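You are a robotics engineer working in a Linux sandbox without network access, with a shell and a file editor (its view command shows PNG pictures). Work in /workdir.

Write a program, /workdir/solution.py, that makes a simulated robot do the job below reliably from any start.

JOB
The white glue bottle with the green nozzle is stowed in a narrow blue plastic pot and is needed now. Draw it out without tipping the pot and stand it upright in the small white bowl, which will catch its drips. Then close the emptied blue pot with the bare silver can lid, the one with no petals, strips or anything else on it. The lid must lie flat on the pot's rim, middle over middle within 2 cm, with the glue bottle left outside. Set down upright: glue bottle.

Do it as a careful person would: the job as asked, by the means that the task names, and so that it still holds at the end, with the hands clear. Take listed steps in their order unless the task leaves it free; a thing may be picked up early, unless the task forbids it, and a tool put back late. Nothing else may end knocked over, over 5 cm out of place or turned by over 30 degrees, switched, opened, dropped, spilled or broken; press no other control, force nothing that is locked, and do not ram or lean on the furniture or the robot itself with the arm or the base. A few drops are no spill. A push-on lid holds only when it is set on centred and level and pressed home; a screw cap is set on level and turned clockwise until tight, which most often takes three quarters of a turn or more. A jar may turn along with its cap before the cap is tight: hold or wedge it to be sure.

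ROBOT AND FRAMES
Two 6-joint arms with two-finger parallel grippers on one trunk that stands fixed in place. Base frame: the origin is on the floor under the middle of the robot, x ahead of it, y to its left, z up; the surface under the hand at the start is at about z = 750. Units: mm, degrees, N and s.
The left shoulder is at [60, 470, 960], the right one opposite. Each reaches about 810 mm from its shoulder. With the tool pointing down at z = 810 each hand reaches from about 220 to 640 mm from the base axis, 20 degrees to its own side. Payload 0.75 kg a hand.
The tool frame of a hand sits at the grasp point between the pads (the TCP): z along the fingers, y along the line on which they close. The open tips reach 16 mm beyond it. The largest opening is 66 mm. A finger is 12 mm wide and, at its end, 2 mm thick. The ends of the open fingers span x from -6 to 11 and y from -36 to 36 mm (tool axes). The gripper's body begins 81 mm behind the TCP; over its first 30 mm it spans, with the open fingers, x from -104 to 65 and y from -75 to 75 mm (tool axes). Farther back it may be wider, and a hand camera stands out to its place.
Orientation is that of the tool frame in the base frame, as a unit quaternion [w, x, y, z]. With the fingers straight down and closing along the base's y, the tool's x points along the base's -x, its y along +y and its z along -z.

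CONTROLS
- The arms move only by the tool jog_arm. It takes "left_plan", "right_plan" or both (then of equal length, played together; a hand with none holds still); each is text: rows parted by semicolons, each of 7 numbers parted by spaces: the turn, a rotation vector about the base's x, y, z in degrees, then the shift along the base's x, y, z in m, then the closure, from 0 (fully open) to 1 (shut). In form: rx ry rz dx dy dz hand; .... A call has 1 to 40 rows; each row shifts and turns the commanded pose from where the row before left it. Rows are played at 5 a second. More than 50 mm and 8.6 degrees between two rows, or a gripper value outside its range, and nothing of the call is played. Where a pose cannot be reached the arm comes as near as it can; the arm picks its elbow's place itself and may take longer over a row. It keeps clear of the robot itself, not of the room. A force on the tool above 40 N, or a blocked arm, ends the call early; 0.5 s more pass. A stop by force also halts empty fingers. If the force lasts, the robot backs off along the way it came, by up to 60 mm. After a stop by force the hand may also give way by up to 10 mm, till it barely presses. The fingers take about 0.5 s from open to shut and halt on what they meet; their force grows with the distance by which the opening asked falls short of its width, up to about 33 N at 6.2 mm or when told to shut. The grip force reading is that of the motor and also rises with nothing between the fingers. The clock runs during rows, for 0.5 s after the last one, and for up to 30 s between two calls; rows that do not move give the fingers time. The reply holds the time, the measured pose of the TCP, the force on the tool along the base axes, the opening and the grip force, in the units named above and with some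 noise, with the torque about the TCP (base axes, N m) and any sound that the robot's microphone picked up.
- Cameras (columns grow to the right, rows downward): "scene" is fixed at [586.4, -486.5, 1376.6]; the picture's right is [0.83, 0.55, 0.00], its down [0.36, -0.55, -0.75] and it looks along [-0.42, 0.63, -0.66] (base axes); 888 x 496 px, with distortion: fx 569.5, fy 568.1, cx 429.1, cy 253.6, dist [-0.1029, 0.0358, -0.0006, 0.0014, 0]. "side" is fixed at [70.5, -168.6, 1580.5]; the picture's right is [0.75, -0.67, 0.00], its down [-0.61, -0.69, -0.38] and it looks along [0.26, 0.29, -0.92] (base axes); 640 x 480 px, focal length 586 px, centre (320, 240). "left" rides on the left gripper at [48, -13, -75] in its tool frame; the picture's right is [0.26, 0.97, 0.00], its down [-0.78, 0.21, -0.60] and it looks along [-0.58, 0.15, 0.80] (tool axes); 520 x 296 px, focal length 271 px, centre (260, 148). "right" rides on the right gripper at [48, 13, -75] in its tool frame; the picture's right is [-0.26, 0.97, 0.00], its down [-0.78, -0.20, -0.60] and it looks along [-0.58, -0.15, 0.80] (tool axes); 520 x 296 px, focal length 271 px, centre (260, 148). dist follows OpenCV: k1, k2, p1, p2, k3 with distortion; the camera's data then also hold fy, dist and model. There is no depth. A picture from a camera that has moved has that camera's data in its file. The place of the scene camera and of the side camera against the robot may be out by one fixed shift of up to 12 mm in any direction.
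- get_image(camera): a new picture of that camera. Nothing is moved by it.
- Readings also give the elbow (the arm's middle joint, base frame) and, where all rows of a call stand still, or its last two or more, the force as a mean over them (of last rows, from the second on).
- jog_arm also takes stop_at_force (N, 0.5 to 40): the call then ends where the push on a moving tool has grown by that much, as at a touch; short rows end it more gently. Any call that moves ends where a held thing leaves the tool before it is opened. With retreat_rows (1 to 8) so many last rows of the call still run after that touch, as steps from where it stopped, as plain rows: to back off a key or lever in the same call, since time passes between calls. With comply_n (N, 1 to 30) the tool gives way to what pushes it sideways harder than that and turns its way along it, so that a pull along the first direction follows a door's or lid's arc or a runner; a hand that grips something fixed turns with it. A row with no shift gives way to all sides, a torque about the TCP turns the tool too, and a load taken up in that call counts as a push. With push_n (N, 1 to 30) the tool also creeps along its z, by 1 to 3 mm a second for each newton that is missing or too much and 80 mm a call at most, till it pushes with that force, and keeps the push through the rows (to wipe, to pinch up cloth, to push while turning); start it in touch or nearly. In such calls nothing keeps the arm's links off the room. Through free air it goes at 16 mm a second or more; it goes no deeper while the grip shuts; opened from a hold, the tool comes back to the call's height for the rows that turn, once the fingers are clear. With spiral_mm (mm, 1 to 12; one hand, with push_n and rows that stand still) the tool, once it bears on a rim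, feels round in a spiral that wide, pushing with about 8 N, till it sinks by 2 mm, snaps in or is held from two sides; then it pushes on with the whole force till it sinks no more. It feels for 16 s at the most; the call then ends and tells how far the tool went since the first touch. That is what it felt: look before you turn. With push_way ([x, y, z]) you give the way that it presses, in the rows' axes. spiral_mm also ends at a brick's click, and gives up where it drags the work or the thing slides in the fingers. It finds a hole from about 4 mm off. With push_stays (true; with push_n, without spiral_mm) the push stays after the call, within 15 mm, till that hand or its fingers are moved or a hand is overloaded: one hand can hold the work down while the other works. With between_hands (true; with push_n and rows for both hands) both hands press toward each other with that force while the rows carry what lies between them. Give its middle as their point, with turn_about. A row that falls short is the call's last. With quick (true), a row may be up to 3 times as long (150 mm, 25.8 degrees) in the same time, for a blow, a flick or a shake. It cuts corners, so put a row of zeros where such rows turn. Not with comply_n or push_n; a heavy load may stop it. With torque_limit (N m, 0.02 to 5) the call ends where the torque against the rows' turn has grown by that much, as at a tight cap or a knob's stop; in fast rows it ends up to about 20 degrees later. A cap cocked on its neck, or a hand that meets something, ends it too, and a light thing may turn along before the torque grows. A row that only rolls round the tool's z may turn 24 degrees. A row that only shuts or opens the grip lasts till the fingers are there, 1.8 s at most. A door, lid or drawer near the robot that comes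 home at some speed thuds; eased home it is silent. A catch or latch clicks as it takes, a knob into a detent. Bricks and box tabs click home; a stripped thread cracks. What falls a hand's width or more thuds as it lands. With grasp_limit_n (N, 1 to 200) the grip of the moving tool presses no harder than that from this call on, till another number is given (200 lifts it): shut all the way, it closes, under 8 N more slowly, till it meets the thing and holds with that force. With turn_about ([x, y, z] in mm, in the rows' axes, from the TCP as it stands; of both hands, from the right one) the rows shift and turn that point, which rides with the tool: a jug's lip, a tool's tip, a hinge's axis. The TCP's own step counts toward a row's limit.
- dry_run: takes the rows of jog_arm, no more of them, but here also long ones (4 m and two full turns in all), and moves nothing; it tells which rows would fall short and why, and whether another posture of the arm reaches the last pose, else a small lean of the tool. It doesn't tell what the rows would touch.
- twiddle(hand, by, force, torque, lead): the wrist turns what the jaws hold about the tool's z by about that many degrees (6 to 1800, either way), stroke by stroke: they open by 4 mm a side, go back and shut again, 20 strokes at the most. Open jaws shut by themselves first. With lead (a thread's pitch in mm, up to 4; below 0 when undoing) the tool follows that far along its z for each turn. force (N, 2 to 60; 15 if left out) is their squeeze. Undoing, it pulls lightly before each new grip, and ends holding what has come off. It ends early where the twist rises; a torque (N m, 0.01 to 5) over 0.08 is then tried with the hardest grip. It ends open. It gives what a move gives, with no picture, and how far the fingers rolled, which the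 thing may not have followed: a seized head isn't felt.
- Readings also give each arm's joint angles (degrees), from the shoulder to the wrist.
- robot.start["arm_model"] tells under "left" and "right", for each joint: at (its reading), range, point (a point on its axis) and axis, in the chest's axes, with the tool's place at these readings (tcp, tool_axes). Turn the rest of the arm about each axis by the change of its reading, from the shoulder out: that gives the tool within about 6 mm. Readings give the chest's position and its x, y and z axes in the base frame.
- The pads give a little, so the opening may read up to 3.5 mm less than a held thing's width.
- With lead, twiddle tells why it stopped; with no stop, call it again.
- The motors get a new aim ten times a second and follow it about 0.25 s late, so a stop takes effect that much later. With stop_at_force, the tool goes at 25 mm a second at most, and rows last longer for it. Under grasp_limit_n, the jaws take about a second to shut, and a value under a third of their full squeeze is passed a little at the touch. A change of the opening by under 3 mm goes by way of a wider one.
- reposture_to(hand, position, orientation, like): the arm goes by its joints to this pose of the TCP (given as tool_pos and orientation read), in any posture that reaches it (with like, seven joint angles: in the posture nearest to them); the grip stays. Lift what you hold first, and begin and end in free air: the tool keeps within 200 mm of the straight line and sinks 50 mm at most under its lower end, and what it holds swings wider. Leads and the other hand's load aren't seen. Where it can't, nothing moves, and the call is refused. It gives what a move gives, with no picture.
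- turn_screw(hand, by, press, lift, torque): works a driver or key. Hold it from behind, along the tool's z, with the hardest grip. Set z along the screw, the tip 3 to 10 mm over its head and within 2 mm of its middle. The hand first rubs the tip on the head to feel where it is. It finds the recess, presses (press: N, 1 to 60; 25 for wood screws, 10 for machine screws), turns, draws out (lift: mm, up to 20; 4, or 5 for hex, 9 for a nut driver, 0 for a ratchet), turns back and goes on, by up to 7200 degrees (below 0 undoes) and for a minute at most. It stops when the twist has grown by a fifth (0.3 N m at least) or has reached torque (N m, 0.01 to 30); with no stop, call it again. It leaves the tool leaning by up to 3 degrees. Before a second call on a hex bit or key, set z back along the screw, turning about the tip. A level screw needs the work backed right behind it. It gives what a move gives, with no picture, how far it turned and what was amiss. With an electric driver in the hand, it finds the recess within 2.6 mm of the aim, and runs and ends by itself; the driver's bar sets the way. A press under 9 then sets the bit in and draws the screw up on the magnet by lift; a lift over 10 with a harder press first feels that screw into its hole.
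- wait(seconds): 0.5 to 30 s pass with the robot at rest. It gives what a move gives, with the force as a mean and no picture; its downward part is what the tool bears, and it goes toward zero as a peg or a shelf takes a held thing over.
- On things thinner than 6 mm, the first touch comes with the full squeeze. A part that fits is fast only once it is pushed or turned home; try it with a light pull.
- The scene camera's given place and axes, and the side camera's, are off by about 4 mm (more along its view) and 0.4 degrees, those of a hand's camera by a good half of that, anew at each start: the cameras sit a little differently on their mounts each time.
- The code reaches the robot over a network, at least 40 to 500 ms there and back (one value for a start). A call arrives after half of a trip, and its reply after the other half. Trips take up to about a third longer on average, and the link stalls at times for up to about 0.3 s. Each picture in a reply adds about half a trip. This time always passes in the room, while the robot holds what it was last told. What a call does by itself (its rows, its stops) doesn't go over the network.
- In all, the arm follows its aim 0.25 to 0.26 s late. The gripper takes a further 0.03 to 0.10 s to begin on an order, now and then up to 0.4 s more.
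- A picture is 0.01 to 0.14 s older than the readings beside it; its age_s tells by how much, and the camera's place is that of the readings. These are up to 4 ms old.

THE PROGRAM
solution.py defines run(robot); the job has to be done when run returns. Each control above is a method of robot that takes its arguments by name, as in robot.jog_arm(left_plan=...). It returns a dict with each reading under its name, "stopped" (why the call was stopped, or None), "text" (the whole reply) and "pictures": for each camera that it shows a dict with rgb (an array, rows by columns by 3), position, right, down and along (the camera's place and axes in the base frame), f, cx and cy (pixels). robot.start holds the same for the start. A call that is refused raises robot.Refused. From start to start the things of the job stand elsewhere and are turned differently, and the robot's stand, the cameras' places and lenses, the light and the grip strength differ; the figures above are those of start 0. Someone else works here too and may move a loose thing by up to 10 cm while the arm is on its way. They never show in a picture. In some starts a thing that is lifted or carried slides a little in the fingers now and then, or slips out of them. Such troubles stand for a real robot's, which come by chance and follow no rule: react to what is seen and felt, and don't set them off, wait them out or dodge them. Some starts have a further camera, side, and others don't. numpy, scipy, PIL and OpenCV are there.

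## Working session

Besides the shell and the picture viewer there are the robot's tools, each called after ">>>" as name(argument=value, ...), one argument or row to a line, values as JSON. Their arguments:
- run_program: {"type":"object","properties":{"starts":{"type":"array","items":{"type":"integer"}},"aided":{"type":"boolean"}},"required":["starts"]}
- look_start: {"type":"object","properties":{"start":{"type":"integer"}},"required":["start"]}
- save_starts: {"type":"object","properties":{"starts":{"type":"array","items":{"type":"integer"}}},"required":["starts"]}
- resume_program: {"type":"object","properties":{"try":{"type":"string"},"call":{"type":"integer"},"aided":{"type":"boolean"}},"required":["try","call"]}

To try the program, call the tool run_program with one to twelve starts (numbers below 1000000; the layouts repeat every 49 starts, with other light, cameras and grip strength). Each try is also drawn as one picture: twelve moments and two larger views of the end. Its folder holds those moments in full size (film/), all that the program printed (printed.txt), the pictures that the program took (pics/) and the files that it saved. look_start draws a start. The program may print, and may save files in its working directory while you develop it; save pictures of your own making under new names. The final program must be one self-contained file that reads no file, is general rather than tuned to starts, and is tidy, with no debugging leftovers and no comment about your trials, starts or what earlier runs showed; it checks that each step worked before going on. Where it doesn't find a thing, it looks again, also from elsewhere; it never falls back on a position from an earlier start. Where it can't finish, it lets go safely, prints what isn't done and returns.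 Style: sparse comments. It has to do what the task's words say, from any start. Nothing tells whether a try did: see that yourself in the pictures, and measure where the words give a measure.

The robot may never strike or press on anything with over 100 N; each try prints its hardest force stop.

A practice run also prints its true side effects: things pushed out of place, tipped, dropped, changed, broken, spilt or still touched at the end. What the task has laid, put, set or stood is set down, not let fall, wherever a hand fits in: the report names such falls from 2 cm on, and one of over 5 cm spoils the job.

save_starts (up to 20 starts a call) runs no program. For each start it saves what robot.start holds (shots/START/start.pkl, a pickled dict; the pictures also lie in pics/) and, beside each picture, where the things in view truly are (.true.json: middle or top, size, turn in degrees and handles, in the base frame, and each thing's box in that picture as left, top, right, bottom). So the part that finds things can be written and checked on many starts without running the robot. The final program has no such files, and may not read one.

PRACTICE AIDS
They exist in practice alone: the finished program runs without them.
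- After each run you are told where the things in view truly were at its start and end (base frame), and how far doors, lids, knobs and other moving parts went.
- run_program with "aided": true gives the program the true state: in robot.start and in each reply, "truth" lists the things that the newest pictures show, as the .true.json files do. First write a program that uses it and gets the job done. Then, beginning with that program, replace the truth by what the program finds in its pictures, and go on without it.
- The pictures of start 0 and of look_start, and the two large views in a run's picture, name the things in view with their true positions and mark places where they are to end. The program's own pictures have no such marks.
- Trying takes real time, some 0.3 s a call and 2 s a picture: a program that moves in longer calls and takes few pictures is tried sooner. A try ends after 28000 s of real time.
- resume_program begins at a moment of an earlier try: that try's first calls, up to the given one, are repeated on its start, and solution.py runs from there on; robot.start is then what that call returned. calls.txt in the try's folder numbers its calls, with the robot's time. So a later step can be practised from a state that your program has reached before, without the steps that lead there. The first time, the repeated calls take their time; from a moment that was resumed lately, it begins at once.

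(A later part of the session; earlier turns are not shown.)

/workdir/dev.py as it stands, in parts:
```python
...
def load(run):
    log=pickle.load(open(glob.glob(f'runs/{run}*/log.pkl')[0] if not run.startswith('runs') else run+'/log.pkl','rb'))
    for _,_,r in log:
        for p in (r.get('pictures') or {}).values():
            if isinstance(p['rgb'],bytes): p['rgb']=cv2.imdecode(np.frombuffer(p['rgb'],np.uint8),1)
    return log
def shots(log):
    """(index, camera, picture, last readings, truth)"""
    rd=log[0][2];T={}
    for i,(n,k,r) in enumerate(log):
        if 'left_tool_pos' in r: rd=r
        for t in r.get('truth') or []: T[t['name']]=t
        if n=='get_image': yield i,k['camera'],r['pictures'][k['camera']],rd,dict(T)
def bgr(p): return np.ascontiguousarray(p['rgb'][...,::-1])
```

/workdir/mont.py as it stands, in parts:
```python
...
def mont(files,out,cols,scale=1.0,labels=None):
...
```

View /workdir/v/a.png

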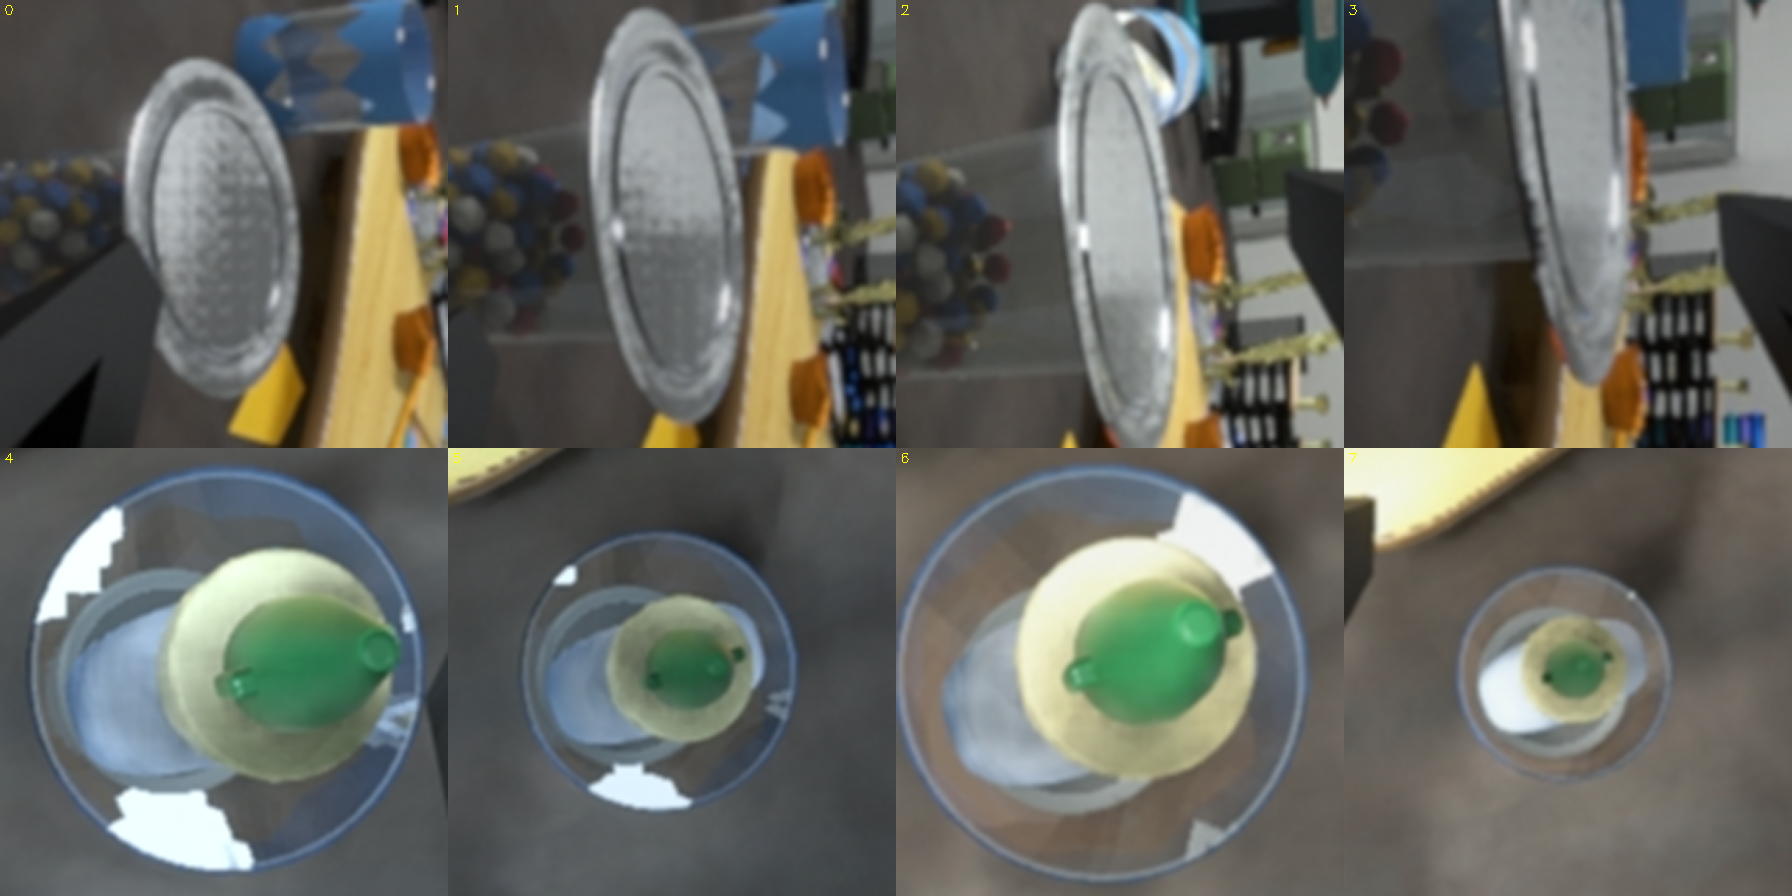

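```bash
cd /workdir && ls && cat src/arm.py && cat src/rec.py && cat src/job0.py
```

```text
dev.py
kin.py
mont.py
pics
pnp.py
runs
shots
solution.py
src
start0
summ.py
v
import cv2
import numpy as np
from scipy import ndimage
from scipy.optimize import least_squares
from scipy.spatial.transform import Rotation

UP = np.array([0.0, 0.0, 1.0])
JOINTS = [0, 1, 3, 4, 5, 6]


class Trouble(Exception):
    pass


def turn(vector):
    return Rotation.from_rotvec(vector, degrees=True).as_matrix()


def turn_of(matrix):
    return Rotation.from_matrix(matrix).as_rotvec(degrees=True)


def unit(vector):
    return vector / np.linalg.norm(vector, axis=-1, keepdims=True)


def heading(azimuth):
    return np.array([np.cos(np.radians(azimuth)), np.sin(np.radians(azimuth)), 0.0])


def tool_axes(azimuth, pitch, roll):
    """Fingers along an azimuth, pitched down; at roll 180 the camera is on top."""
    return turn(azimuth * UP) @ turn([0, 90 + pitch, 0]) @ turn(roll * UP)


class Arm:
    """One arm, steered by its readings, with the joints' friction band fed forward."""

    def __init__(self, robot, hand):
        self.robot, self.hand = robot, hand
        self.side = 1 if hand == "left" else -1
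        model = robot.start["arm_model"][hand]
        chest = np.array(robot.start["chest position"])
        self.zero = np.array(model["at"])[JOINTS]
        self.limits = np.array(model["range"])[JOINTS]
        self.points = np.array(model["point"])[JOINTS] + chest
        self.axes = unit(np.array(model["axis"])[JOINTS])
        self.home = np.array(model["tcp"]) + chest, turn(turn_of(np.array(model["tool_axes"]).T))
        self.band = np.array([[-0.25, -2.1, -0.9, -0.2, -0.3, -0.25], [0.2, -0.1, 0.15, 0.2, 0.3, 0.25]])
        self.closure = 0.0
        self.read(robot.start)
        self.aim = self.pos, self.rot

    def read(self, reply):
        self.pos = np.array(reply[self.hand + "_tool_pos"], float)
        self.rot = Rotation.from_quat(np.roll(reply[self.hand + "_orientation"], -1)).as_matrix()
        self.width = reply[self.hand + "_width"]
        self.angles = np.array(reply[self.hand + "_joint angles"], float)[JOINTS]

    def chain(self, angles):
        rot, shift, points, axes = np.eye(3), np.zeros(3), [], []
        for point, axis, joint in zip(self.points, self.axes, turn(self.axes * (angles - self.zero)[:, None])):
            points.append(rot @ point + shift)
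            axes.append(rot @ axis)
            shift = shift + rot @ (point - joint @ point)
            rot = rot @ joint
        return rot @ self.home[0] + shift, rot @ self.home[1], np.array(points), np.array(axes)

    def solve(self, pos, rot, angles):
        """Joint angles for a pose, and whether they reach it clear of the limits."""
        for _ in range(30):
            here, now, points, axes = self.chain(angles)
            miss = np.r_[pos - here, 200 * np.radians(turn_of(rot @ now.T))]
            if np.linalg.norm(miss) < 0.05:
                break
            jacobian = np.r_[np.cross(axes, here - points).T, 200 * axes.T]
            step = np.degrees(jacobian.T @ np.linalg.solve(jacobian @ jacobian.T + 25 * np.eye(6), miss))
            angles = angles + step * min(1, 25 / np.abs(step).max())
        room = np.minimum(angles - self.limits[:, 0], self.limits[:, 1] - angles)
        return angles, bool(np.linalg.norm(miss) < 1 and room.min() > 3)

    def play(self, aims, **options):
        rows = []
        for pos, rot in aims:
            row = [*turn_of(rot @ self.aim[1].T), *(pos - self.aim[0]) / 1000, self.closure]
            rows.append(" ".join("%.6f" % value for value in row))
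            self.aim = pos, rot
        reply = self.robot.jog_arm(**{self.hand + "_plan": ";".join(rows)}, **options)
        self.read(reply)
        if reply["stopped"]:
            print("STOPPED", reply["text"])
            self.aim = self.chain(self.angles + self.band.mean(0))[:2]
        return reply

    def travel(self, pos, rot, speed=25, learn=True):
        """One straight pass to a pose, at so many mm a row."""
        swing = turn_of(rot @ self.rot.T)
        count = int(min(40, max(np.linalg.norm(pos - self.pos) / speed, np.linalg.norm(swing) / 5) + 1))
        angles = self.solve(self.pos, self.rot, self.angles)[0]
        held, way, aims = angles, np.zeros(6), []
        for part in np.arange(1, count + 1) / count:
            angles = self.solve(self.pos + part * (pos - self.pos), turn(part * swing) @ self.rot, angles)[0]
            moved = np.abs(angles - held) > 0.06
            way = np.where(moved, np.sign(angles - held), way)
            held = np.where(moved, angles, held)
            lead = np.where(way == 0, self.band.mean(0), self.band[(way > 0).astype(int), np.arange(6)])
            aims.append(self.chain(angles + lead)[:2])
        aimed = angles + lead
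        reply = self.play(aims)
        if learn and not reply["stopped"]:
            lag = aimed - self.solve(self.pos, self.rot, self.angles)[0]
            for joint in np.flatnonzero(way):
                edge = int(way[joint] > 0)
                self.band[edge, joint] += np.clip(lag[joint] - self.band[edge, joint], -0.6, 0.6) * 0.8
        return reply

    def go(self, pos, rot, speed=25, within=1.5):
        for _ in range(4):
            self.travel(pos, rot, speed)
            print("   go", self.hand, np.round(pos), (self.pos - pos).round(1), turn_of(self.rot @ rot.T).round(1), self.angles.round(), self.band[:, 1:3].round(1).ravel())
            if np.linalg.norm(self.pos - pos) < within:
                break

    def swing_to(self, pos, rot, angles):
        self.read(self.robot.reposture_to(hand=self.hand, position=[float(v) for v in pos],
                  orientation=np.roll(Rotation.from_matrix(rot).as_quat(), 1).tolist(),
                  like=np.insert(angles, 2, 0).tolist()))
        self.aim = np.array(pos, float), rot

    def grip(self, closure, rows=2, **options):
        self.closure = closure
        return self.play([self.aim] * rows, **options)


import pickle as _pickle
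_run = run
class _Rec:
    def __init__(s, robot):
        s._r = robot; s.start = robot.start; s.Refused = robot.Refused; s.log = [('start', {}, robot.start)]; s.last = {}; s.truth = {}
        s._note(robot.start)
    def _note(s, r):
        for t in r.get('truth') or []:
            if t['name'] in ('glue bottle', 'plastic pot', 'bowl', 'bare can lid', 'bead jar', 'glue bottle collar'):
                s.truth[t['name']] = t
                key = (tuple(t['centre']), t['tilt'])
                old = s.last.get(t['name'])
                if t['name'] != 'glue bottle collar' and (old is None or np.abs(np.array(old[0]) - key[0]).max() > 1 or abs(old[1] - key[1]) > 1):
                    print('      TRUE', len(s.log) - 1, t['name'], t['centre'], 'tilt', t['tilt'], 'yaw', t['yaw']); s.last[t['name']] = key
    def __getattr__(s, name):
        f = getattr(s._r, name)
        def call(**k):
            r = f(**k); s.log.append((name, k, r)); s._note(r)
            if 'sound' in r['text'] or 'heard' in r['text']: print('      SOUND', len(s.log) - 1, [l for l in r['text'].split('\n') if 'sound' in l or 'heard' in l])
            return r
        return call
def run(robot):
    np.set_printoptions(precision=1, suppress=True, linewidth=200)
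    rec = _Rec(robot)
    try: _run(rec)
    finally:
        for _, _, r in rec.log:
            for p in (r.get('pictures') or {}).values():
                if 'rgb' in p and not isinstance(p['rgb'], bytes): p['rgb'] = cv2.imencode('.png', p['rgb'])[1].tobytes()
        _pickle.dump(rec.log, open('log.pkl', 'wb'))


def run(robot):
    L, R = Arm(robot, 'left'), Arm(robot, 'right')
    def pic(*cams):
        for c in cams: robot.get_image(camera=c)
    T = lambda n: np.array(robot.truth[n]['centre'], float)
    def az0(a, p): return np.degrees(np.arctan2(p[1] - a.points[1][1], p[0] - 60))
    R.go(np.array([330., -380, 1050]), tool_axes(20, 90, 0), 40, 20)
    pic('scene')
    c = T('glue bottle collar'); PAD = np.array([2.5, 0, 8])
    rot = tool_axes(az0(L, c) + 15, 55, 180)
    p = c + 110 * UP - rot @ PAD
    L.swing_to(p, rot, L.solve(p, rot, np.array([46, 30, 60, -14, 53, -150.]))[0])
    for h in (110, 55, 0):
        c = T('glue bottle collar')
        L.go(c + h * UP - rot @ PAD, rot, 12); pic('left')
    L.grip(0.4, 1); L.grip(1, 3); print('width', L.width); pic('left', 'scene')
    L.go(c + 112 * UP - rot @ PAD, rot, 8); print('width', L.width); pic('left', 'scene')
    b = T('bowl'); rot = tool_axes(az0(L, b) + 15, 55, 180)
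    for h in (112, 60, 15):
        b = T('bowl'); b[2] = 868
        L.go(b + h * UP - rot @ PAD, rot, 18); print('width', L.width); pic('left')
    p = L.pos.copy()
    for k in range(1, 12):
        L.travel(p - 3 * k * UP, rot, learn=False); print('down', k, L.pos - (p - 3 * k * UP))
        if L.pos[2] - (p[2] - 3 * k) > 4: break
    pic('left', 'scene')
    L.grip(0.5, 2); L.grip(0, 2); pic('left')
    L.go(L.pos + 90 * UP - 20 * rot[:, 2], rot, 15, 10); pic('left')
    pot = T('plastic pot')
    L.go(np.array([300, 330, 1030.]), tool_axes(-10, 55, 180), 30, 20)
    pic('scene')
    lid = T('bare can lid'); az = 75; rot = tool_axes(az, 10, 90); d = heading(az); left = heading(az + 90)
    g = lid - 50 * d + 5 * UP
    p = g - 50 * d + 70 * left + 90 * UP
    R.swing_to(p, rot, R.solve(p, rot, np.array([10, 33, 125, -80, -79, 100.]))[0])
    R.go(p, rot); pic('right')
    R.go(g - 40 * d + 45 * left + 45 * UP, rot); pic('right')
    lid = T('bare can lid'); g = lid - 50 * d + 5 * UP
    R.go(g - 40 * d + 20 * left + 20 * UP, rot); pic('right')
    R.go(g - 30 * d, rot); pic('right')
    R.go(g, rot, 8); pic('right')
    R.grip(0.5, 1); R.grip(0.8, 2); pic('right'); R.grip(1, 3); print('width', R.width); pic('right', 'scene')
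    R.go(g + 50 * UP, rot, 8); print('width', R.width); pic('right')
    az = 90; rot = tool_axes(az, 6, 90); d = heading(az); left = heading(az + 90)
    pot = T('plastic pot'); pot[2] = 843; g = pot - 53 * d + 5 * UP
    R.go(g + 50 * UP - 70 * d, rot, 15); pic('right')
    for h in (40, 12):
        pot = T('plastic pot'); pot[2] = 843; g = pot - 53 * d + 5 * UP
        R.go(g + h * UP, rot, 12); pic('right')
    pic('scene')
    p = R.pos.copy()
    for k in range(1, 7):
        R.travel(p - 3 * k * UP, rot, learn=False); print('down', k, R.pos - (p - 3 * k * UP))
        if R.pos[2] - (p[2] - 3 * k) > 3: break
    pic('right')
    R.grip(0.8, 2); R.grip(0.5, 2); pic('right')
    R.go(R.pos - 50 * d, rot, 10, 5); R.go(R.pos + 80 * UP, rot, 20, 20); pic('right', 'scene')
```

```bash
cd /workdir && cat dev.py summ.py mont.py kin.py && ls runs shots/0 shots/0/pics && cat shots/0/pics/000_scene.true.json && cat shots/0/pics/000_scene.json
```

```text
import pickle, glob, json, cv2, numpy as np
from mont import mont
np.set_printoptions(precision=1,suppress=True,linewidth=200)
def load(run):
    log=pickle.load(open(glob.glob(f'runs/{run}*/log.pkl')[0] if not run.startswith('runs') else run+'/log.pkl','rb'))
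    for _,_,r in log:
        for p in (r.get('pictures') or {}).values():
            if isinstance(p['rgb'],bytes): p['rgb']=cv2.imdecode(np.frombuffer(p['rgb'],np.uint8),1)
    return log
def shots(log):
    """(index, camera, picture, last readings, truth)"""
    rd=log[0][2];T={}
    for i,(n,k,r) in enumerate(log):
        if 'left_tool_pos' in r: rd=r
        for t in r.get('truth') or []: T[t['name']]=t
        if n=='get_image': yield i,k['camera'],r['pictures'][k['camera']],rd,dict(T)
def bgr(p): return np.ascontiguousarray(p['rgb'][...,::-1])
import json,glob,pickle,sys,numpy as np
def truth(s):
    T={}
    for f in glob.glob(f'shots/{s}/pics/*.true.json'):
        for t in json.load(open(f))['things']:
            T.setdefault(t['name'],t)
    return T
if __name__=='__main__':
  for s in sorted(int(x.split('/')[1]) for x in glob.glob('shots/*')):
    T=truth(s); d=pickle.load(open(f'shots/{s}/start.pkl','rb'))
    print(s, list(d['pictures'].keys()), 'L',d['left_tool_pos'],'R',d['right_tool_pos'], 'cam',d['pictures']['scene']['position'], d['chest position'])
    for n in ['glue bottle','plastic pot','bowl','bare can lid','bead jar']:
        t=T.get(n)
        if t: print('    ',n,t['centre'],t['size'],t['yaw'],t['foot_top_z'])
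        else: print('    ',n,None)
import sys,cv2,numpy as np
def mont(files,out,cols,scale=1.0,labels=None):
    ims=[cv2.imread(f) if isinstance(f,str) else f for f in files]
    ims=[cv2.resize(i,None,fx=scale,fy=scale,interpolation=cv2.INTER_AREA if scale<1 else cv2.INTER_CUBIC) for i in ims]
    h=max(i.shape[0] for i in ims); w=max(i.shape[1] for i in ims)
    rows=(len(ims)+cols-1)//cols
    M=np.zeros((rows*h,cols*w,3),np.uint8)
    for k,i in enumerate(ims):
        r,c=divmod(k,cols); M[r*h:r*h+i.shape[0],c*w:c*w+i.shape[1]]=i
        lab=labels[k] if labels else (files[k][-28:] if isinstance(files[k],str) else str(k))
        cv2.putText(M,str(lab),(c*w+4,r*h+14),cv2.FONT_HERSHEY_SIMPLEX,0.45,(0,255,255),1)
    cv2.imwrite(out,M)
if __name__=='__main__':
    mont(sys.argv[4:],sys.argv[1],int(sys.argv[2]),float(sys.argv[3]))
import numpy as np, pickle
from scipy.spatial.transform import Rotation as Rot
class Model:
    def __init__(s,start,hand):
        m=start['arm_model'][hand]; s.idx=[0,1,3,4,5,6]
        s.at=np.array(m['at'])[s.idx]; s.rng=np.array(m['range'])[s.idx]
        c=np.array(start['chest position']); s.pt=np.array(m['point'])[s.idx]+c; s.ax=np.array(m['axis'])[s.idx]
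        s.ax/=np.linalg.norm(s.ax,axis=1)[:,None]
        s.p=np.array(m['tcp'])+c; s.R=Rot.from_matrix(np.array(m['tool_axes']).T).as_matrix()
    def fk(s,q,full=False):
        R=np.eye(3);t=np.zeros(3);P=[];A=[]
        for i in range(6):
            P.append(R@s.pt[i]+t);A.append(R@s.ax[i])
            r=Rot.from_rotvec(s.ax[i]*np.radians(q[i]-s.at[i])).as_matrix()
            t=t+R@(s.pt[i]-r@s.pt[i]);R=R@r
        if full: return R@s.p+t,R@s.R,np.array(P),np.array(A)
        return R@s.p+t,R@s.R
    def ik(s,p,R,q0,it=60):
        q=np.array(q0,float)
        for _ in range(it):
            pp,RR,P,A=s.fk(q,True)
            e=np.r_[p-pp,200*Rot.from_matrix(R@RR.T).as_rotvec()]
            if np.linalg.norm(e)<.05:break
            J=np.r_[np.cross(A,pp-P).T,200*A.T]
            d=np.degrees(J.T@np.linalg.solve(J@J.T+25*np.eye(6),e))
            q=q+d*min(1,20/np.abs(d).max())
        return q,np.linalg.norm(e)
def tool(az,pitch,roll):
    a,p=np.radians([az,pitch])
    z=np.array([np.cos(a)*np.cos(p),np.sin(a)*np.cos(p),-np.sin(p)])
    y=np.array([-np.sin(a),np.cos(a),0]);x=np.cross(y,z)
    return np.c_[x,y,z]@Rot.from_euler('z',roll,degrees=True).as_matrix()
if __name__=='__main__':
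    np.set_printoptions(precision=0,suppress=True,linewidth=150)
    st=pickle.load(open('shots/0/start.pkl','rb'))
    L=Model(st,'left');Rm=Model(st,'right')
    print('left bottle')
    for p in [(520,-10,866),(520,-10,980),(470,90,866),(227,196,869),(231,-90,869),(324,267,869),(356,-78,980)]:
        az0=np.degrees(np.arctan2(p[1]-470,p[0]-60))
        for pitch in (45,60):
            for daz in (0,-20,20):
                q,e=L.ik(np.array(p),tool(az0+daz,pitch,0),[-az0,20,70,0,50,0]);print(p,pitch,daz,q,round(e))
    print('right lid')
    for p in [(380,-210,836),(430,-110,836),(470,-10,843),(520,90,843),(470,90,843)]:
        az0=np.degrees(np.arctan2(p[1]+470,p[0]-60))
        for az in (az0,65,90,110):
            T=tool(az,10,90)
            q,e=Rm.ik(np.array(p)-T[:,2]*45,T,[az0,0,100,0,-50,90]);print(p,round(az),q,round(e),T[:,1].round(2)*100)
runs:
004_start0
005_start1
006_start0
006_start3
007_start3
008_start0

shots/0:
pics
start.pkl

shots/0/pics:
000_left.json
000_left.png
000_left.true.json
000_right.json
000_right.png
000_right.true.json
000_scene.json
000_scene.png
000_scene.true.json
000_side.json
000_side.png
000_side.true.json
{"time_s": 0.0, "things": [{"name": "glue bottle", "centre": [470.0, 40.0, 812.0], "size": [54.0, 28.0, 116.0], "yaw": -90.0, "tilt": 0, "foot_top_z": [754.0, 870.0], "box": [560, 296, 596, 359]}, {"name": "bead bowl", "top": [362.0, 156.0, 757.0], "size": [47.0, 47.0], "yaw": 138.0}, {"name": "bare can lid", "centre": [380.0, -160.0, 836.0], "size": [95.0, 95.0, 2.0], "yaw": -90.0, "tilt": 0, "foot_top_z": [835.0, 837.0], "box": [399, 348, 483, 418]}, {"name": "plastic pot", "centre": [470.0, 40.0, 796.0], "size": [63.0, 63.0, 92.0], "yaw": -90.0, "tilt": 0, "foot_top_z": [750.0, 842.0], "box": [548, 286, 609, 366]}, {"name":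 "bead jar", "centre": [380.0, -160.0, 792.0], "size": [54.0, 54.0, 85.0], "yaw": -90.0, "tilt": 0, "foot_top_z": [750.0, 835.0], "box": [419, 413, 462, 441]}, {"name": "glue nozzle", "centre": [470.0, 40.0, 883.0], "handles": [[470.0, 40.0, 882.0]], "moves": "turns", "axis": [0.0, 0.0, 1.0], "pivot": [470.0, 40.0, 874.0], "now": 180.0, "shut_open": [0.0, 180.0], "box": [582, 268, 595, 289]}, {"name": "glue bottle collar", "centre": [470.0, 40.0, 865.0], "size": [28.0, 28.0, 17.0], "yaw": -90.0, "tilt": 0, "foot_top_z": [856.0, 873.0], "box": [575, 279, 599, 303]}, {"name": "bowl", "centre": [362.0, 156.0, 769.0], "size": [100.0, 98.0, 37.0], "yaw": 138.0, "tilt": 0, "foot_top_z": [750.0, 787.0], "box": [508, 236, 572, 285]}, {"name": "paper sheet", "centre": [583.0, -99.0, 750.0], "corners": [[616.0, -74.0, 750.0], [566.0, -62.0, 750.0], [548.0, -139.0, 750.0], [602.0, -120.0, 750.0]], "top_z": 750.0, "box": [573, 436, 616, 484]}, {"name": "hot glue stick", "centre": [531.0, 388.0, 884.0], "moves": "slides", "axis": [0.98, 0.17, 0.0], "now": 0.0, "shut_open": [0.0, 44.0], "box": [687, 163, 717, 174]}, {"name": "paper sheet", "centre": [570.0, -270.0, 751.0], "corners": [[621.0, -158.0, 750.0], [540.0, -158.0, 750.0], [517.0, -379.0, 751.0], [604.0, -385.0, 751.0]], "top_z": 752.0, "box": [536, 487, 591, 522]}, {"name": "paper rose", "centre": [601.0, 120.0, 802.0], "size": [52.0, 52.0, 24.0], "yaw": -90.0, "tilt": 0, "foot_top_z": [790.0, 814.0], "box": [672, 309, 713, 344]}, {"name": "glue gun switch", "centre": [570.0, 395.0, 907.0], "moves": "slides", "axis": [0.98, 0.17, 0.0], "now": 0.0, "shut_open": [0.0, 12.0], "box": [730, 158, 739, 165]}, {"name": "can lid with two petals", "centre": [660.0, -169.0, 791.0], "size": [93.0, 93.0, 2.0], "yaw": -90.0, "tilt": 0, "foot_top_z":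 [790.0, 792.0], "box": [624, 490, 707, 520]}, {"name": "paper rose", "centre": [666.0, -4.0, 801.0], "size": [53.0, 54.0, 23.0], "yaw": -90.0, "tilt": 0, "foot_top_z": [790.0, 813.0], "box": [695, 392, 744, 436]}, {"name": "paper scrap", "centre": [624.0, 150.0, 790.0], "corners": [[629.0, 136.0, 790.0], [633.0, 162.0, 790.0], [614.0, 157.0, 790.0], [629.0, 136.0, 790.0]], "top_z": 790.0, "box": [709, 320, 719, 331]}]}{"position": [586.4, -486.5, 1376.6], "right": [0.8345, 0.551, 0.0], "down": [0.3619, -0.5482, -0.754], "along": [-0.4154, 0.6292, -0.6569], "f": 569.5, "cx": 429.1, "cy": 253.6, "fy": 568.1, "dist": [-0.1029, 0.0358, -0.0006, 0.0014, 0], "model": "radial", "age_s": 0.117}
```

```bash
cd /workdir && python3 mont.py v/a.png 3 0.6 $(for s in 0 1 2 3 4 5 6 7 8 9 10 11; do echo shots/$s/pics/000_scene.png; done) && python3 mont.py v/b.png 4 0.8 $(for s in 0 1 2 3 4 5 ; do echo shots/$s/pics/000_left.png shots/$s/pics/000_right.png; done) && python3 summ.py | head -80
```

```text
0 ['scene', 'right', 'left', 'side'] L [323.2, 146.0, 1044.8] R [337.9, -104.9, 994.1] cam [ 586.4 -486.5 1376.6] [-0.1, 0.1, 960.0]
     glue bottle [470.0, 40.0, 812.0] [54.0, 28.0, 116.0] -90.0 [754.0, 870.0]
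     plastic pot [470.0, 40.0, 796.0] [63.0, 63.0, 92.0] -90.0 [750.0, 842.0]
     bowl [362.0, 156.0, 769.0] [100.0, 98.0, 37.0] 138.0 [750.0, 787.0]
     bare can lid [380.0, -160.0, 836.0] [95.0, 95.0, 2.0] -90.0 [835.0, 837.0]
     bead jar [380.0, -160.0, 792.0] [54.0, 54.0, 85.0] -90.0 [750.0, 835.0]
1 ['scene', 'right', 'left', 'side'] L [262.7, 123.7, 1071.0] R [261.0, -127.0, 1072.0] cam [ 796.3 -166.4 1446.9] [0.2, 0.0, 959.8]
     glue bottle [520.0, 40.0, 812.0] [54.0, 28.0, 116.0] -90.0 [754.0, 870.0]
     plastic pot [520.0, 40.0, 796.0] [63.0, 63.0, 92.0] -90.0 [750.0, 842.0]
     bowl [268.0, 27.0, 769.0] [100.0, 98.0, 37.0] -87.0 [750.0, 787.0]
     bare can lid [430.0, -160.0, 836.0] [95.0, 95.0, 2.0] -90.0 [835.0, 837.0]
     bead jar [430.0, -160.0, 792.0] [54.0, 54.0, 85.0] -90.0 [750.0, 835.0]
2 ['scene', 'right', 'left', 'side'] L [348.6, 59.9, 1024.2] R [317.0, -157.9, 1027.1] cam [ 877.2 -625.  1652.2] [-0.2, -0.1, 960.1]
     glue bottle [470.0, -10.0, 812.0] [54.0, 28.0, 116.0] -90.0 [754.0, 870.0]
     plastic pot [470.0, -10.0, 796.0] [63.0, 63.0, 92.0] -90.0 [750.0, 842.0]
     bowl [247.0, 5.0, 769.0] [100.0, 98.0, 37.0] -54.0 [750.0, 787.0]
     bare can lid [380.0, -210.0, 836.0] [95.0, 95.0, 2.0] -90.0 [835.0, 837.0]
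     bead jar [380.0, -210.0, 792.0] [54.0, 54.0, 85.0] -90.0 [750.0, 835.0]
3 ['scene', 'right', 'left', 'side'] L [379.8, 175.0, 982.5] R [319.3, -152.4, 1019.2] cam [ 767.1  456.5 1294.3] [0.0, 0.1, 959.9]
     glue bottle [520.0, -10.0, 812.0] [54.0, 28.0, 116.0] -90.0 [754.0, 870.0]
     plastic pot [520.0, -10.0, 796.0] [63.0, 63.0, 92.0] -90.0 [750.0, 842.0]
     bowl [313.0, 139.0, 769.0] [100.0, 98.0, 37.0] 110.0 [750.0, 787.0]
     bare can lid [430.0, -210.0, 836.0] [95.0, 95.0, 2.0] -90.0 [835.0, 837.0]
     bead jar [430.0, -210.0, 792.0] [54.0, 54.0, 85.0] -90.0 [750.0, 835.0]
4 ['scene', 'right', 'left', 'side'] L [364.7, 204.9, 974.1] R [283.4, -62.2, 1060.0] cam [ 999.6  498.1 1586.1] [0.2, -0.1, 960.1]
     glue bottle [520.0, 90.0, 812.0] [54.0, 28.0, 116.0] -90.0 [754.0, 870.0]
     plastic pot [520.0, 90.0, 796.0] [63.0, 63.0, 92.0] -90.0 [750.0, 842.0]
     bowl [303.0, 103.0, 769.0] [100.0, 98.0, 37.0] 98.0 [750.0, 787.0]
     bare can lid [430.0, -110.0, 836.0] [95.0, 95.0, 2.0] -90.0 [835.0, 837.0]
     bead jar [430.0, -110.0, 792.0] [54.0, 54.0, 85.0] -90.0 [750.0, 835.0]
5 ['scene', 'right', 'left', 'side'] L [323.3, 144.1, 1055.3] R [272.2, -100.5, 1068.8] cam [ 576.9  499.2 1438.5] [0.1, 0.0, 960.0]
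     glue bottle [470.0, 40.0, 812.0] [54.0, 28.0, 116.0] -90.0 [754.0, 870.0]
     plastic pot [470.0, 40.0, 796.0] [63.0, 63.0, 92.0] -90.0 [750.0, 842.0]
     bowl [385.0, 208.0, 769.0] [100.0, 98.0, 37.0] 171.0 [750.0, 787.0]
     bare can lid [380.0, -160.0, 836.0] [95.0, 95.0, 2.0] -90.0 [835.0, 837.0]
     bead jar [380.0, -160.0, 792.0] [54.0, 54.0, 85.0] -90.0 [750.0, 835.0]
6 ['scene', 'right', 'left', 'side'] L [336.8, 109.6, 1014.7] R [308.3, -174.8, 1064.4] cam [ 709.9 -561.6 1764.7] [0.1, -0.0, 960.0]
     glue bottle [520.0, 40.0, 812.0] [54.0, 28.0, 116.0] -90.0 [754.0, 870.0]
     plastic pot [520.0, 40.0, 796.0] [63.0, 63.0, 92.0] -90.0 [750.0, 842.0]
     bowl [377.0, -26.0, 769.0] [100.0, 98.0, 37.0] -108.0 [750.0, 787.0]
     bare can lid [430.0, -160.0, 836.0] [95.0, 95.0, 2.0] -90.0 [835.0, 837.0]
     bead jar [430.0, -160.0, 792.0] [54.0, 54.0, 85.0] -90.0 [750.0, 835.0]
7 ['scene', 'right', 'left', 'side'] L [282.8, 64.6, 1052.2] R [418.1, -324.4, 988.5] cam [  -1.8  327.3 1435.8] [0.1, -0.1, 960.0]
     glue bottle [470.0, -10.0, 812.0] [54.0, 28.0, 116.0] -90.0 [754.0, 870.0]
     plastic pot [470.0, -10.0, 796.0] [63.0, 63.0, 92.0] -90.0 [750.0, 842.0]
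     bowl [262.0, -92.0, 769.0] [100.0, 98.0, 37.0] -100.0 [750.0, 787.0]
     bare can lid [380.0, -210.0, 836.0] [95.0, 95.0, 2.0] -90.0 [835.0, 837.0]
     bead jar [380.0, -210.0, 792.0] [54.0, 54.0, 85.0] -90.0 [750.0, 835.0]
8 ['scene', 'right', 'left', 'side'] L [270.5, 105.5, 1069.3] R [268.3, -108.6, 1066.9] cam [ 871.   132.6 1383.4] [-0.1, -0.1, 960.0]
     glue bottle [520.0, 40.0, 812.0] [54.0, 28.0, 116.0] -90.0 [754.0, 870.0]
     plastic pot [520.0, 40.0, 796.0] [63.0, 63.0, 92.0] -90.0 [750.0, 842.0]
     bowl [385.0, 114.0, 769.0] [100.0, 98.0, 37.0] -94.0 [750.0, 787.0]
     bare can lid [430.0, -160.0, 836.0] [95.0, 95.0, 2.0] -90.0 [835.0, 837.0]
     bead jar [430.0, -160.0, 792.0] [54.0, 54.0, 85.0] -90.0 [750.0, 835.0]
9 ['scene', 'right', 'left', 'side'] L [336.4, 109.2, 985.4] R [414.2, -264.4, 1004.2] cam [ 848.  -121.9 1339.2] [0.2, 0.0, 959.9]
     glue bottle [470.0, -10.0, 812.0] [54.0, 28.0, 116.0] -90.0 [754.0, 870.0]
     plastic pot [470.0, -10.0, 796.0] [63.0, 63.0, 92.0] -90.0 [750.0, 842.0]
     bowl [373.0, -48.0, 769.0] [100.0, 98.0, 37.0] 84.0 [750.0, 787.0]
     bare can lid [380.0, -210.0, 836.0] [95.0, 95.0, 2.0] -90.0 [835.0, 837.0]
     bead jar [380.0, -210.0, 792.0] [54.0, 54.0, 85.0] -90.0 [750.0, 835.0]
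10 ['scene', 'right', 'left', 'side'] L [346.8, 72.0, 1034.1] R [320.2, -151.2, 1027.1] cam [ 706.5 -612.1 1790.2] [-0.1, 0.1, 960.0]
     glue bottle [520.0, -10.0, 812.0] [54.0, 28.0, 116.0] -90.0 [754.0, 870.0]
     plastic pot [520.0, -10.0, 796.0] [63.0, 63.0, 92.0] -90.0 [750.0, 842.0]
     bowl [318.0, -13.0, 769.0] [100.0, 98.0, 37.0] 10.0 [750.0, 787.0]
     bare can lid [430.0, -210.0, 836.0] [95.0, 95.0, 2.0] -90.0 [835.0, 837.0]
     bead jar [430.0, -210.0, 792.0] [54.0, 54.0, 85.0] -90.0 [750.0, 835.0]
11 ['scene', 'right', 'left', 'side'] L [352.2, 226.0, 1027.9] R [281.9, -66.9, 1081.4] cam [ 787.   -81.9 1462.7] [-0.2, -0.2, 959.9]
     glue bottle [520.0, 90.0, 812.0] [54.0, 28.0, 116.0] -90.0 [754.0, 870.0]
     plastic pot [520.0, 90.0, 796.0] [63.0, 63.0, 92.0] -90.0 [750.0, 842.0]
     bowl [389.0, 177.0, 769.0] [100.0, 98.0, 37.0] 129.0 [750.0, 787.0]
     bare can lid [430.0, -110.0, 836.0] [95.0, 95.0, 2.0] -90.0 [835.0, 837.0]
     bead jar [430.0, -110.0, 792.0] [54.0, 54.0, 85.0] -90.0 [750.0, 835.0]
12 ['scene', 'right', 'left', 'side'] L [322.0, 146.9, 1012.0] R [356.4, -218.4, 975.7] cam [ 820.2 -174.4 1410.4] [-0.1, -0.0, 960.2]
     glue bottle [520.0, 40.0, 812.0] [54.0, 28.0, 116.0] -90.0 [754.0, 870.0]
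     plastic pot [520.0, 40.0, 796.0] [63.0, 63.0, 92.0] -90.0 [750.0, 842.0]
     bowl [271.0, -20.0, 769.0] [100.0, 98.0, 37.0] -80.0 [750.0, 787.0]
     bare can lid [430.0, -160.0, 836.0] [95.0, 95.0, 2.0] -90.0 [835.0, 837.0]
     bead jar [430.0, -160.0, 792.0] [54.0, 54.0, 85.0] -90.0 [750.0, 835.0]
13 ['scene', 'right', 'left', 'side'] L [324.3, 142.7, 1037.1] R [325.2, -139.9, 1007.1] cam [ -63.5 -347.  1490.2] [0.0, -0.1, 960.2]
     glue bottle [470.0, 40.0, 812.0] [54.0, 28.0, 116.0] -90.0 [754.0, 870.0]Traceback (most recent call last):
  File "/workdir/summ.py", line 14, in <module>
    if t: print('    ',n,t['centre'],t['size'],t['yaw'],t['foot_top_z'])
          ~~~~~^^^^^^^^^^^^^^^^^^^^^^^^^^^^^^^^^^^^^^^^^^^^^^^^^^^^^^^^^
BrokenPipeError: [Errno 32] Broken pipe
```

View /workdir/v/a.png

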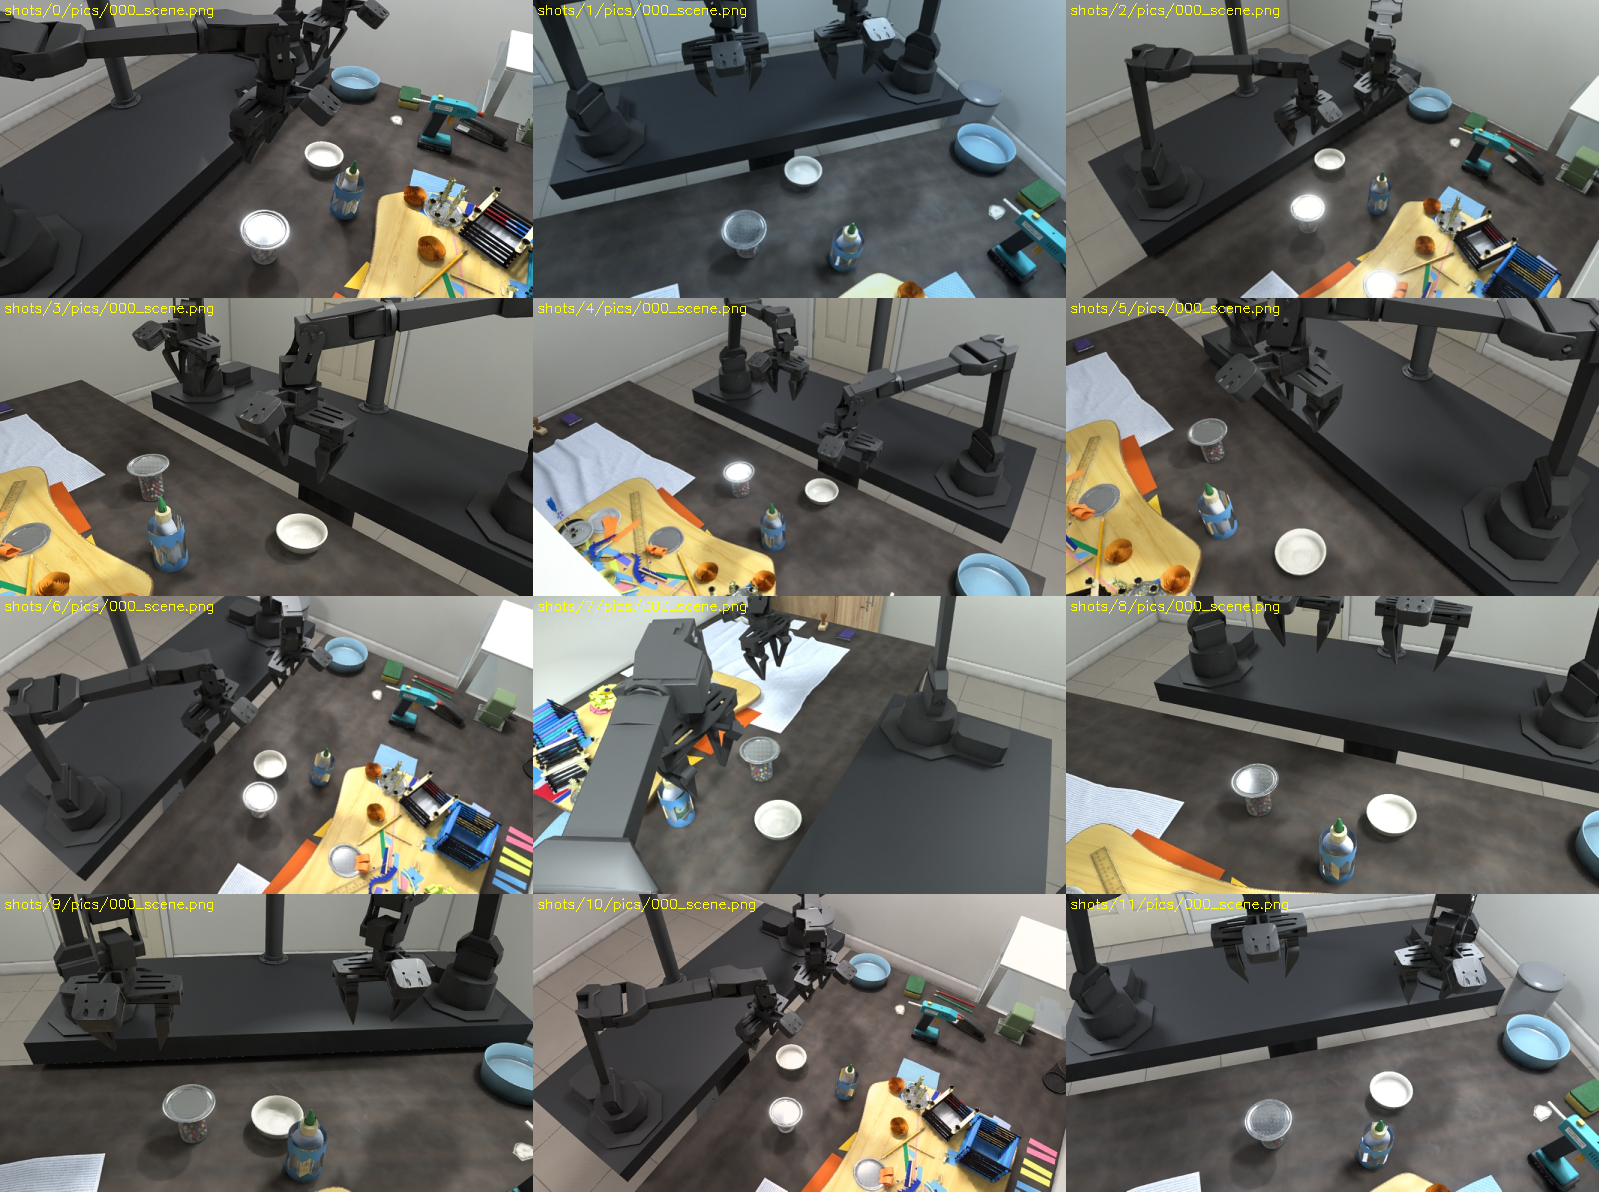

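View /workdir/v/b.png

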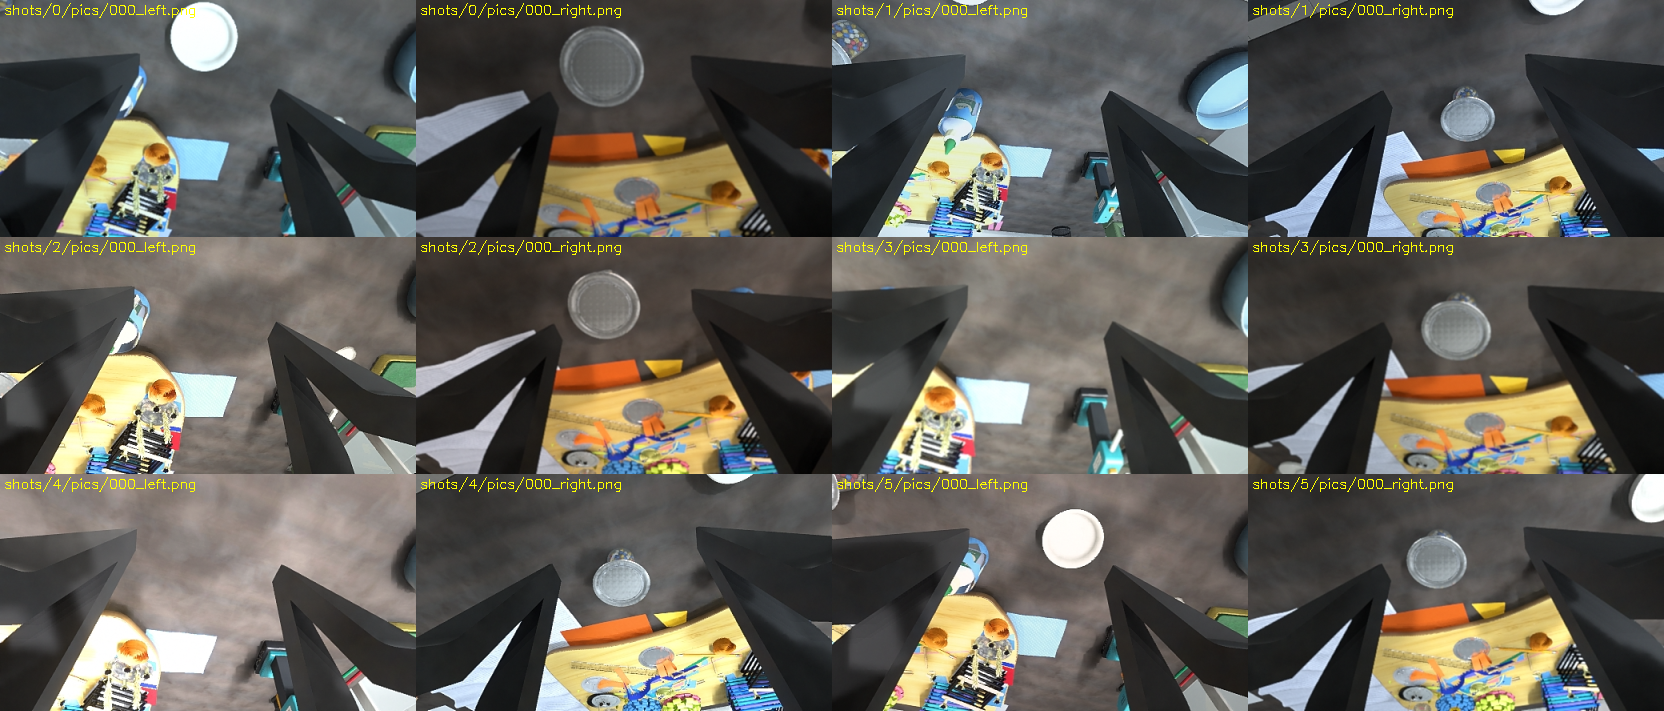

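```bash
cd /workdir && python3 - <<'E'
from dev import *
for run,o in (('006_start0','a'),('006_start3','b')):
    log=load(run)
    S=[(i,c,p) for i,c,p,rd,T in shots(log) if c!='scene']
    print(len(S))
    mont([bgr(p) for i,c,p in S][:20],f'v/{o}.png',4,0.9,[f'{i} {c}' for i,c,p in S])
E
```

```text
25
25
```

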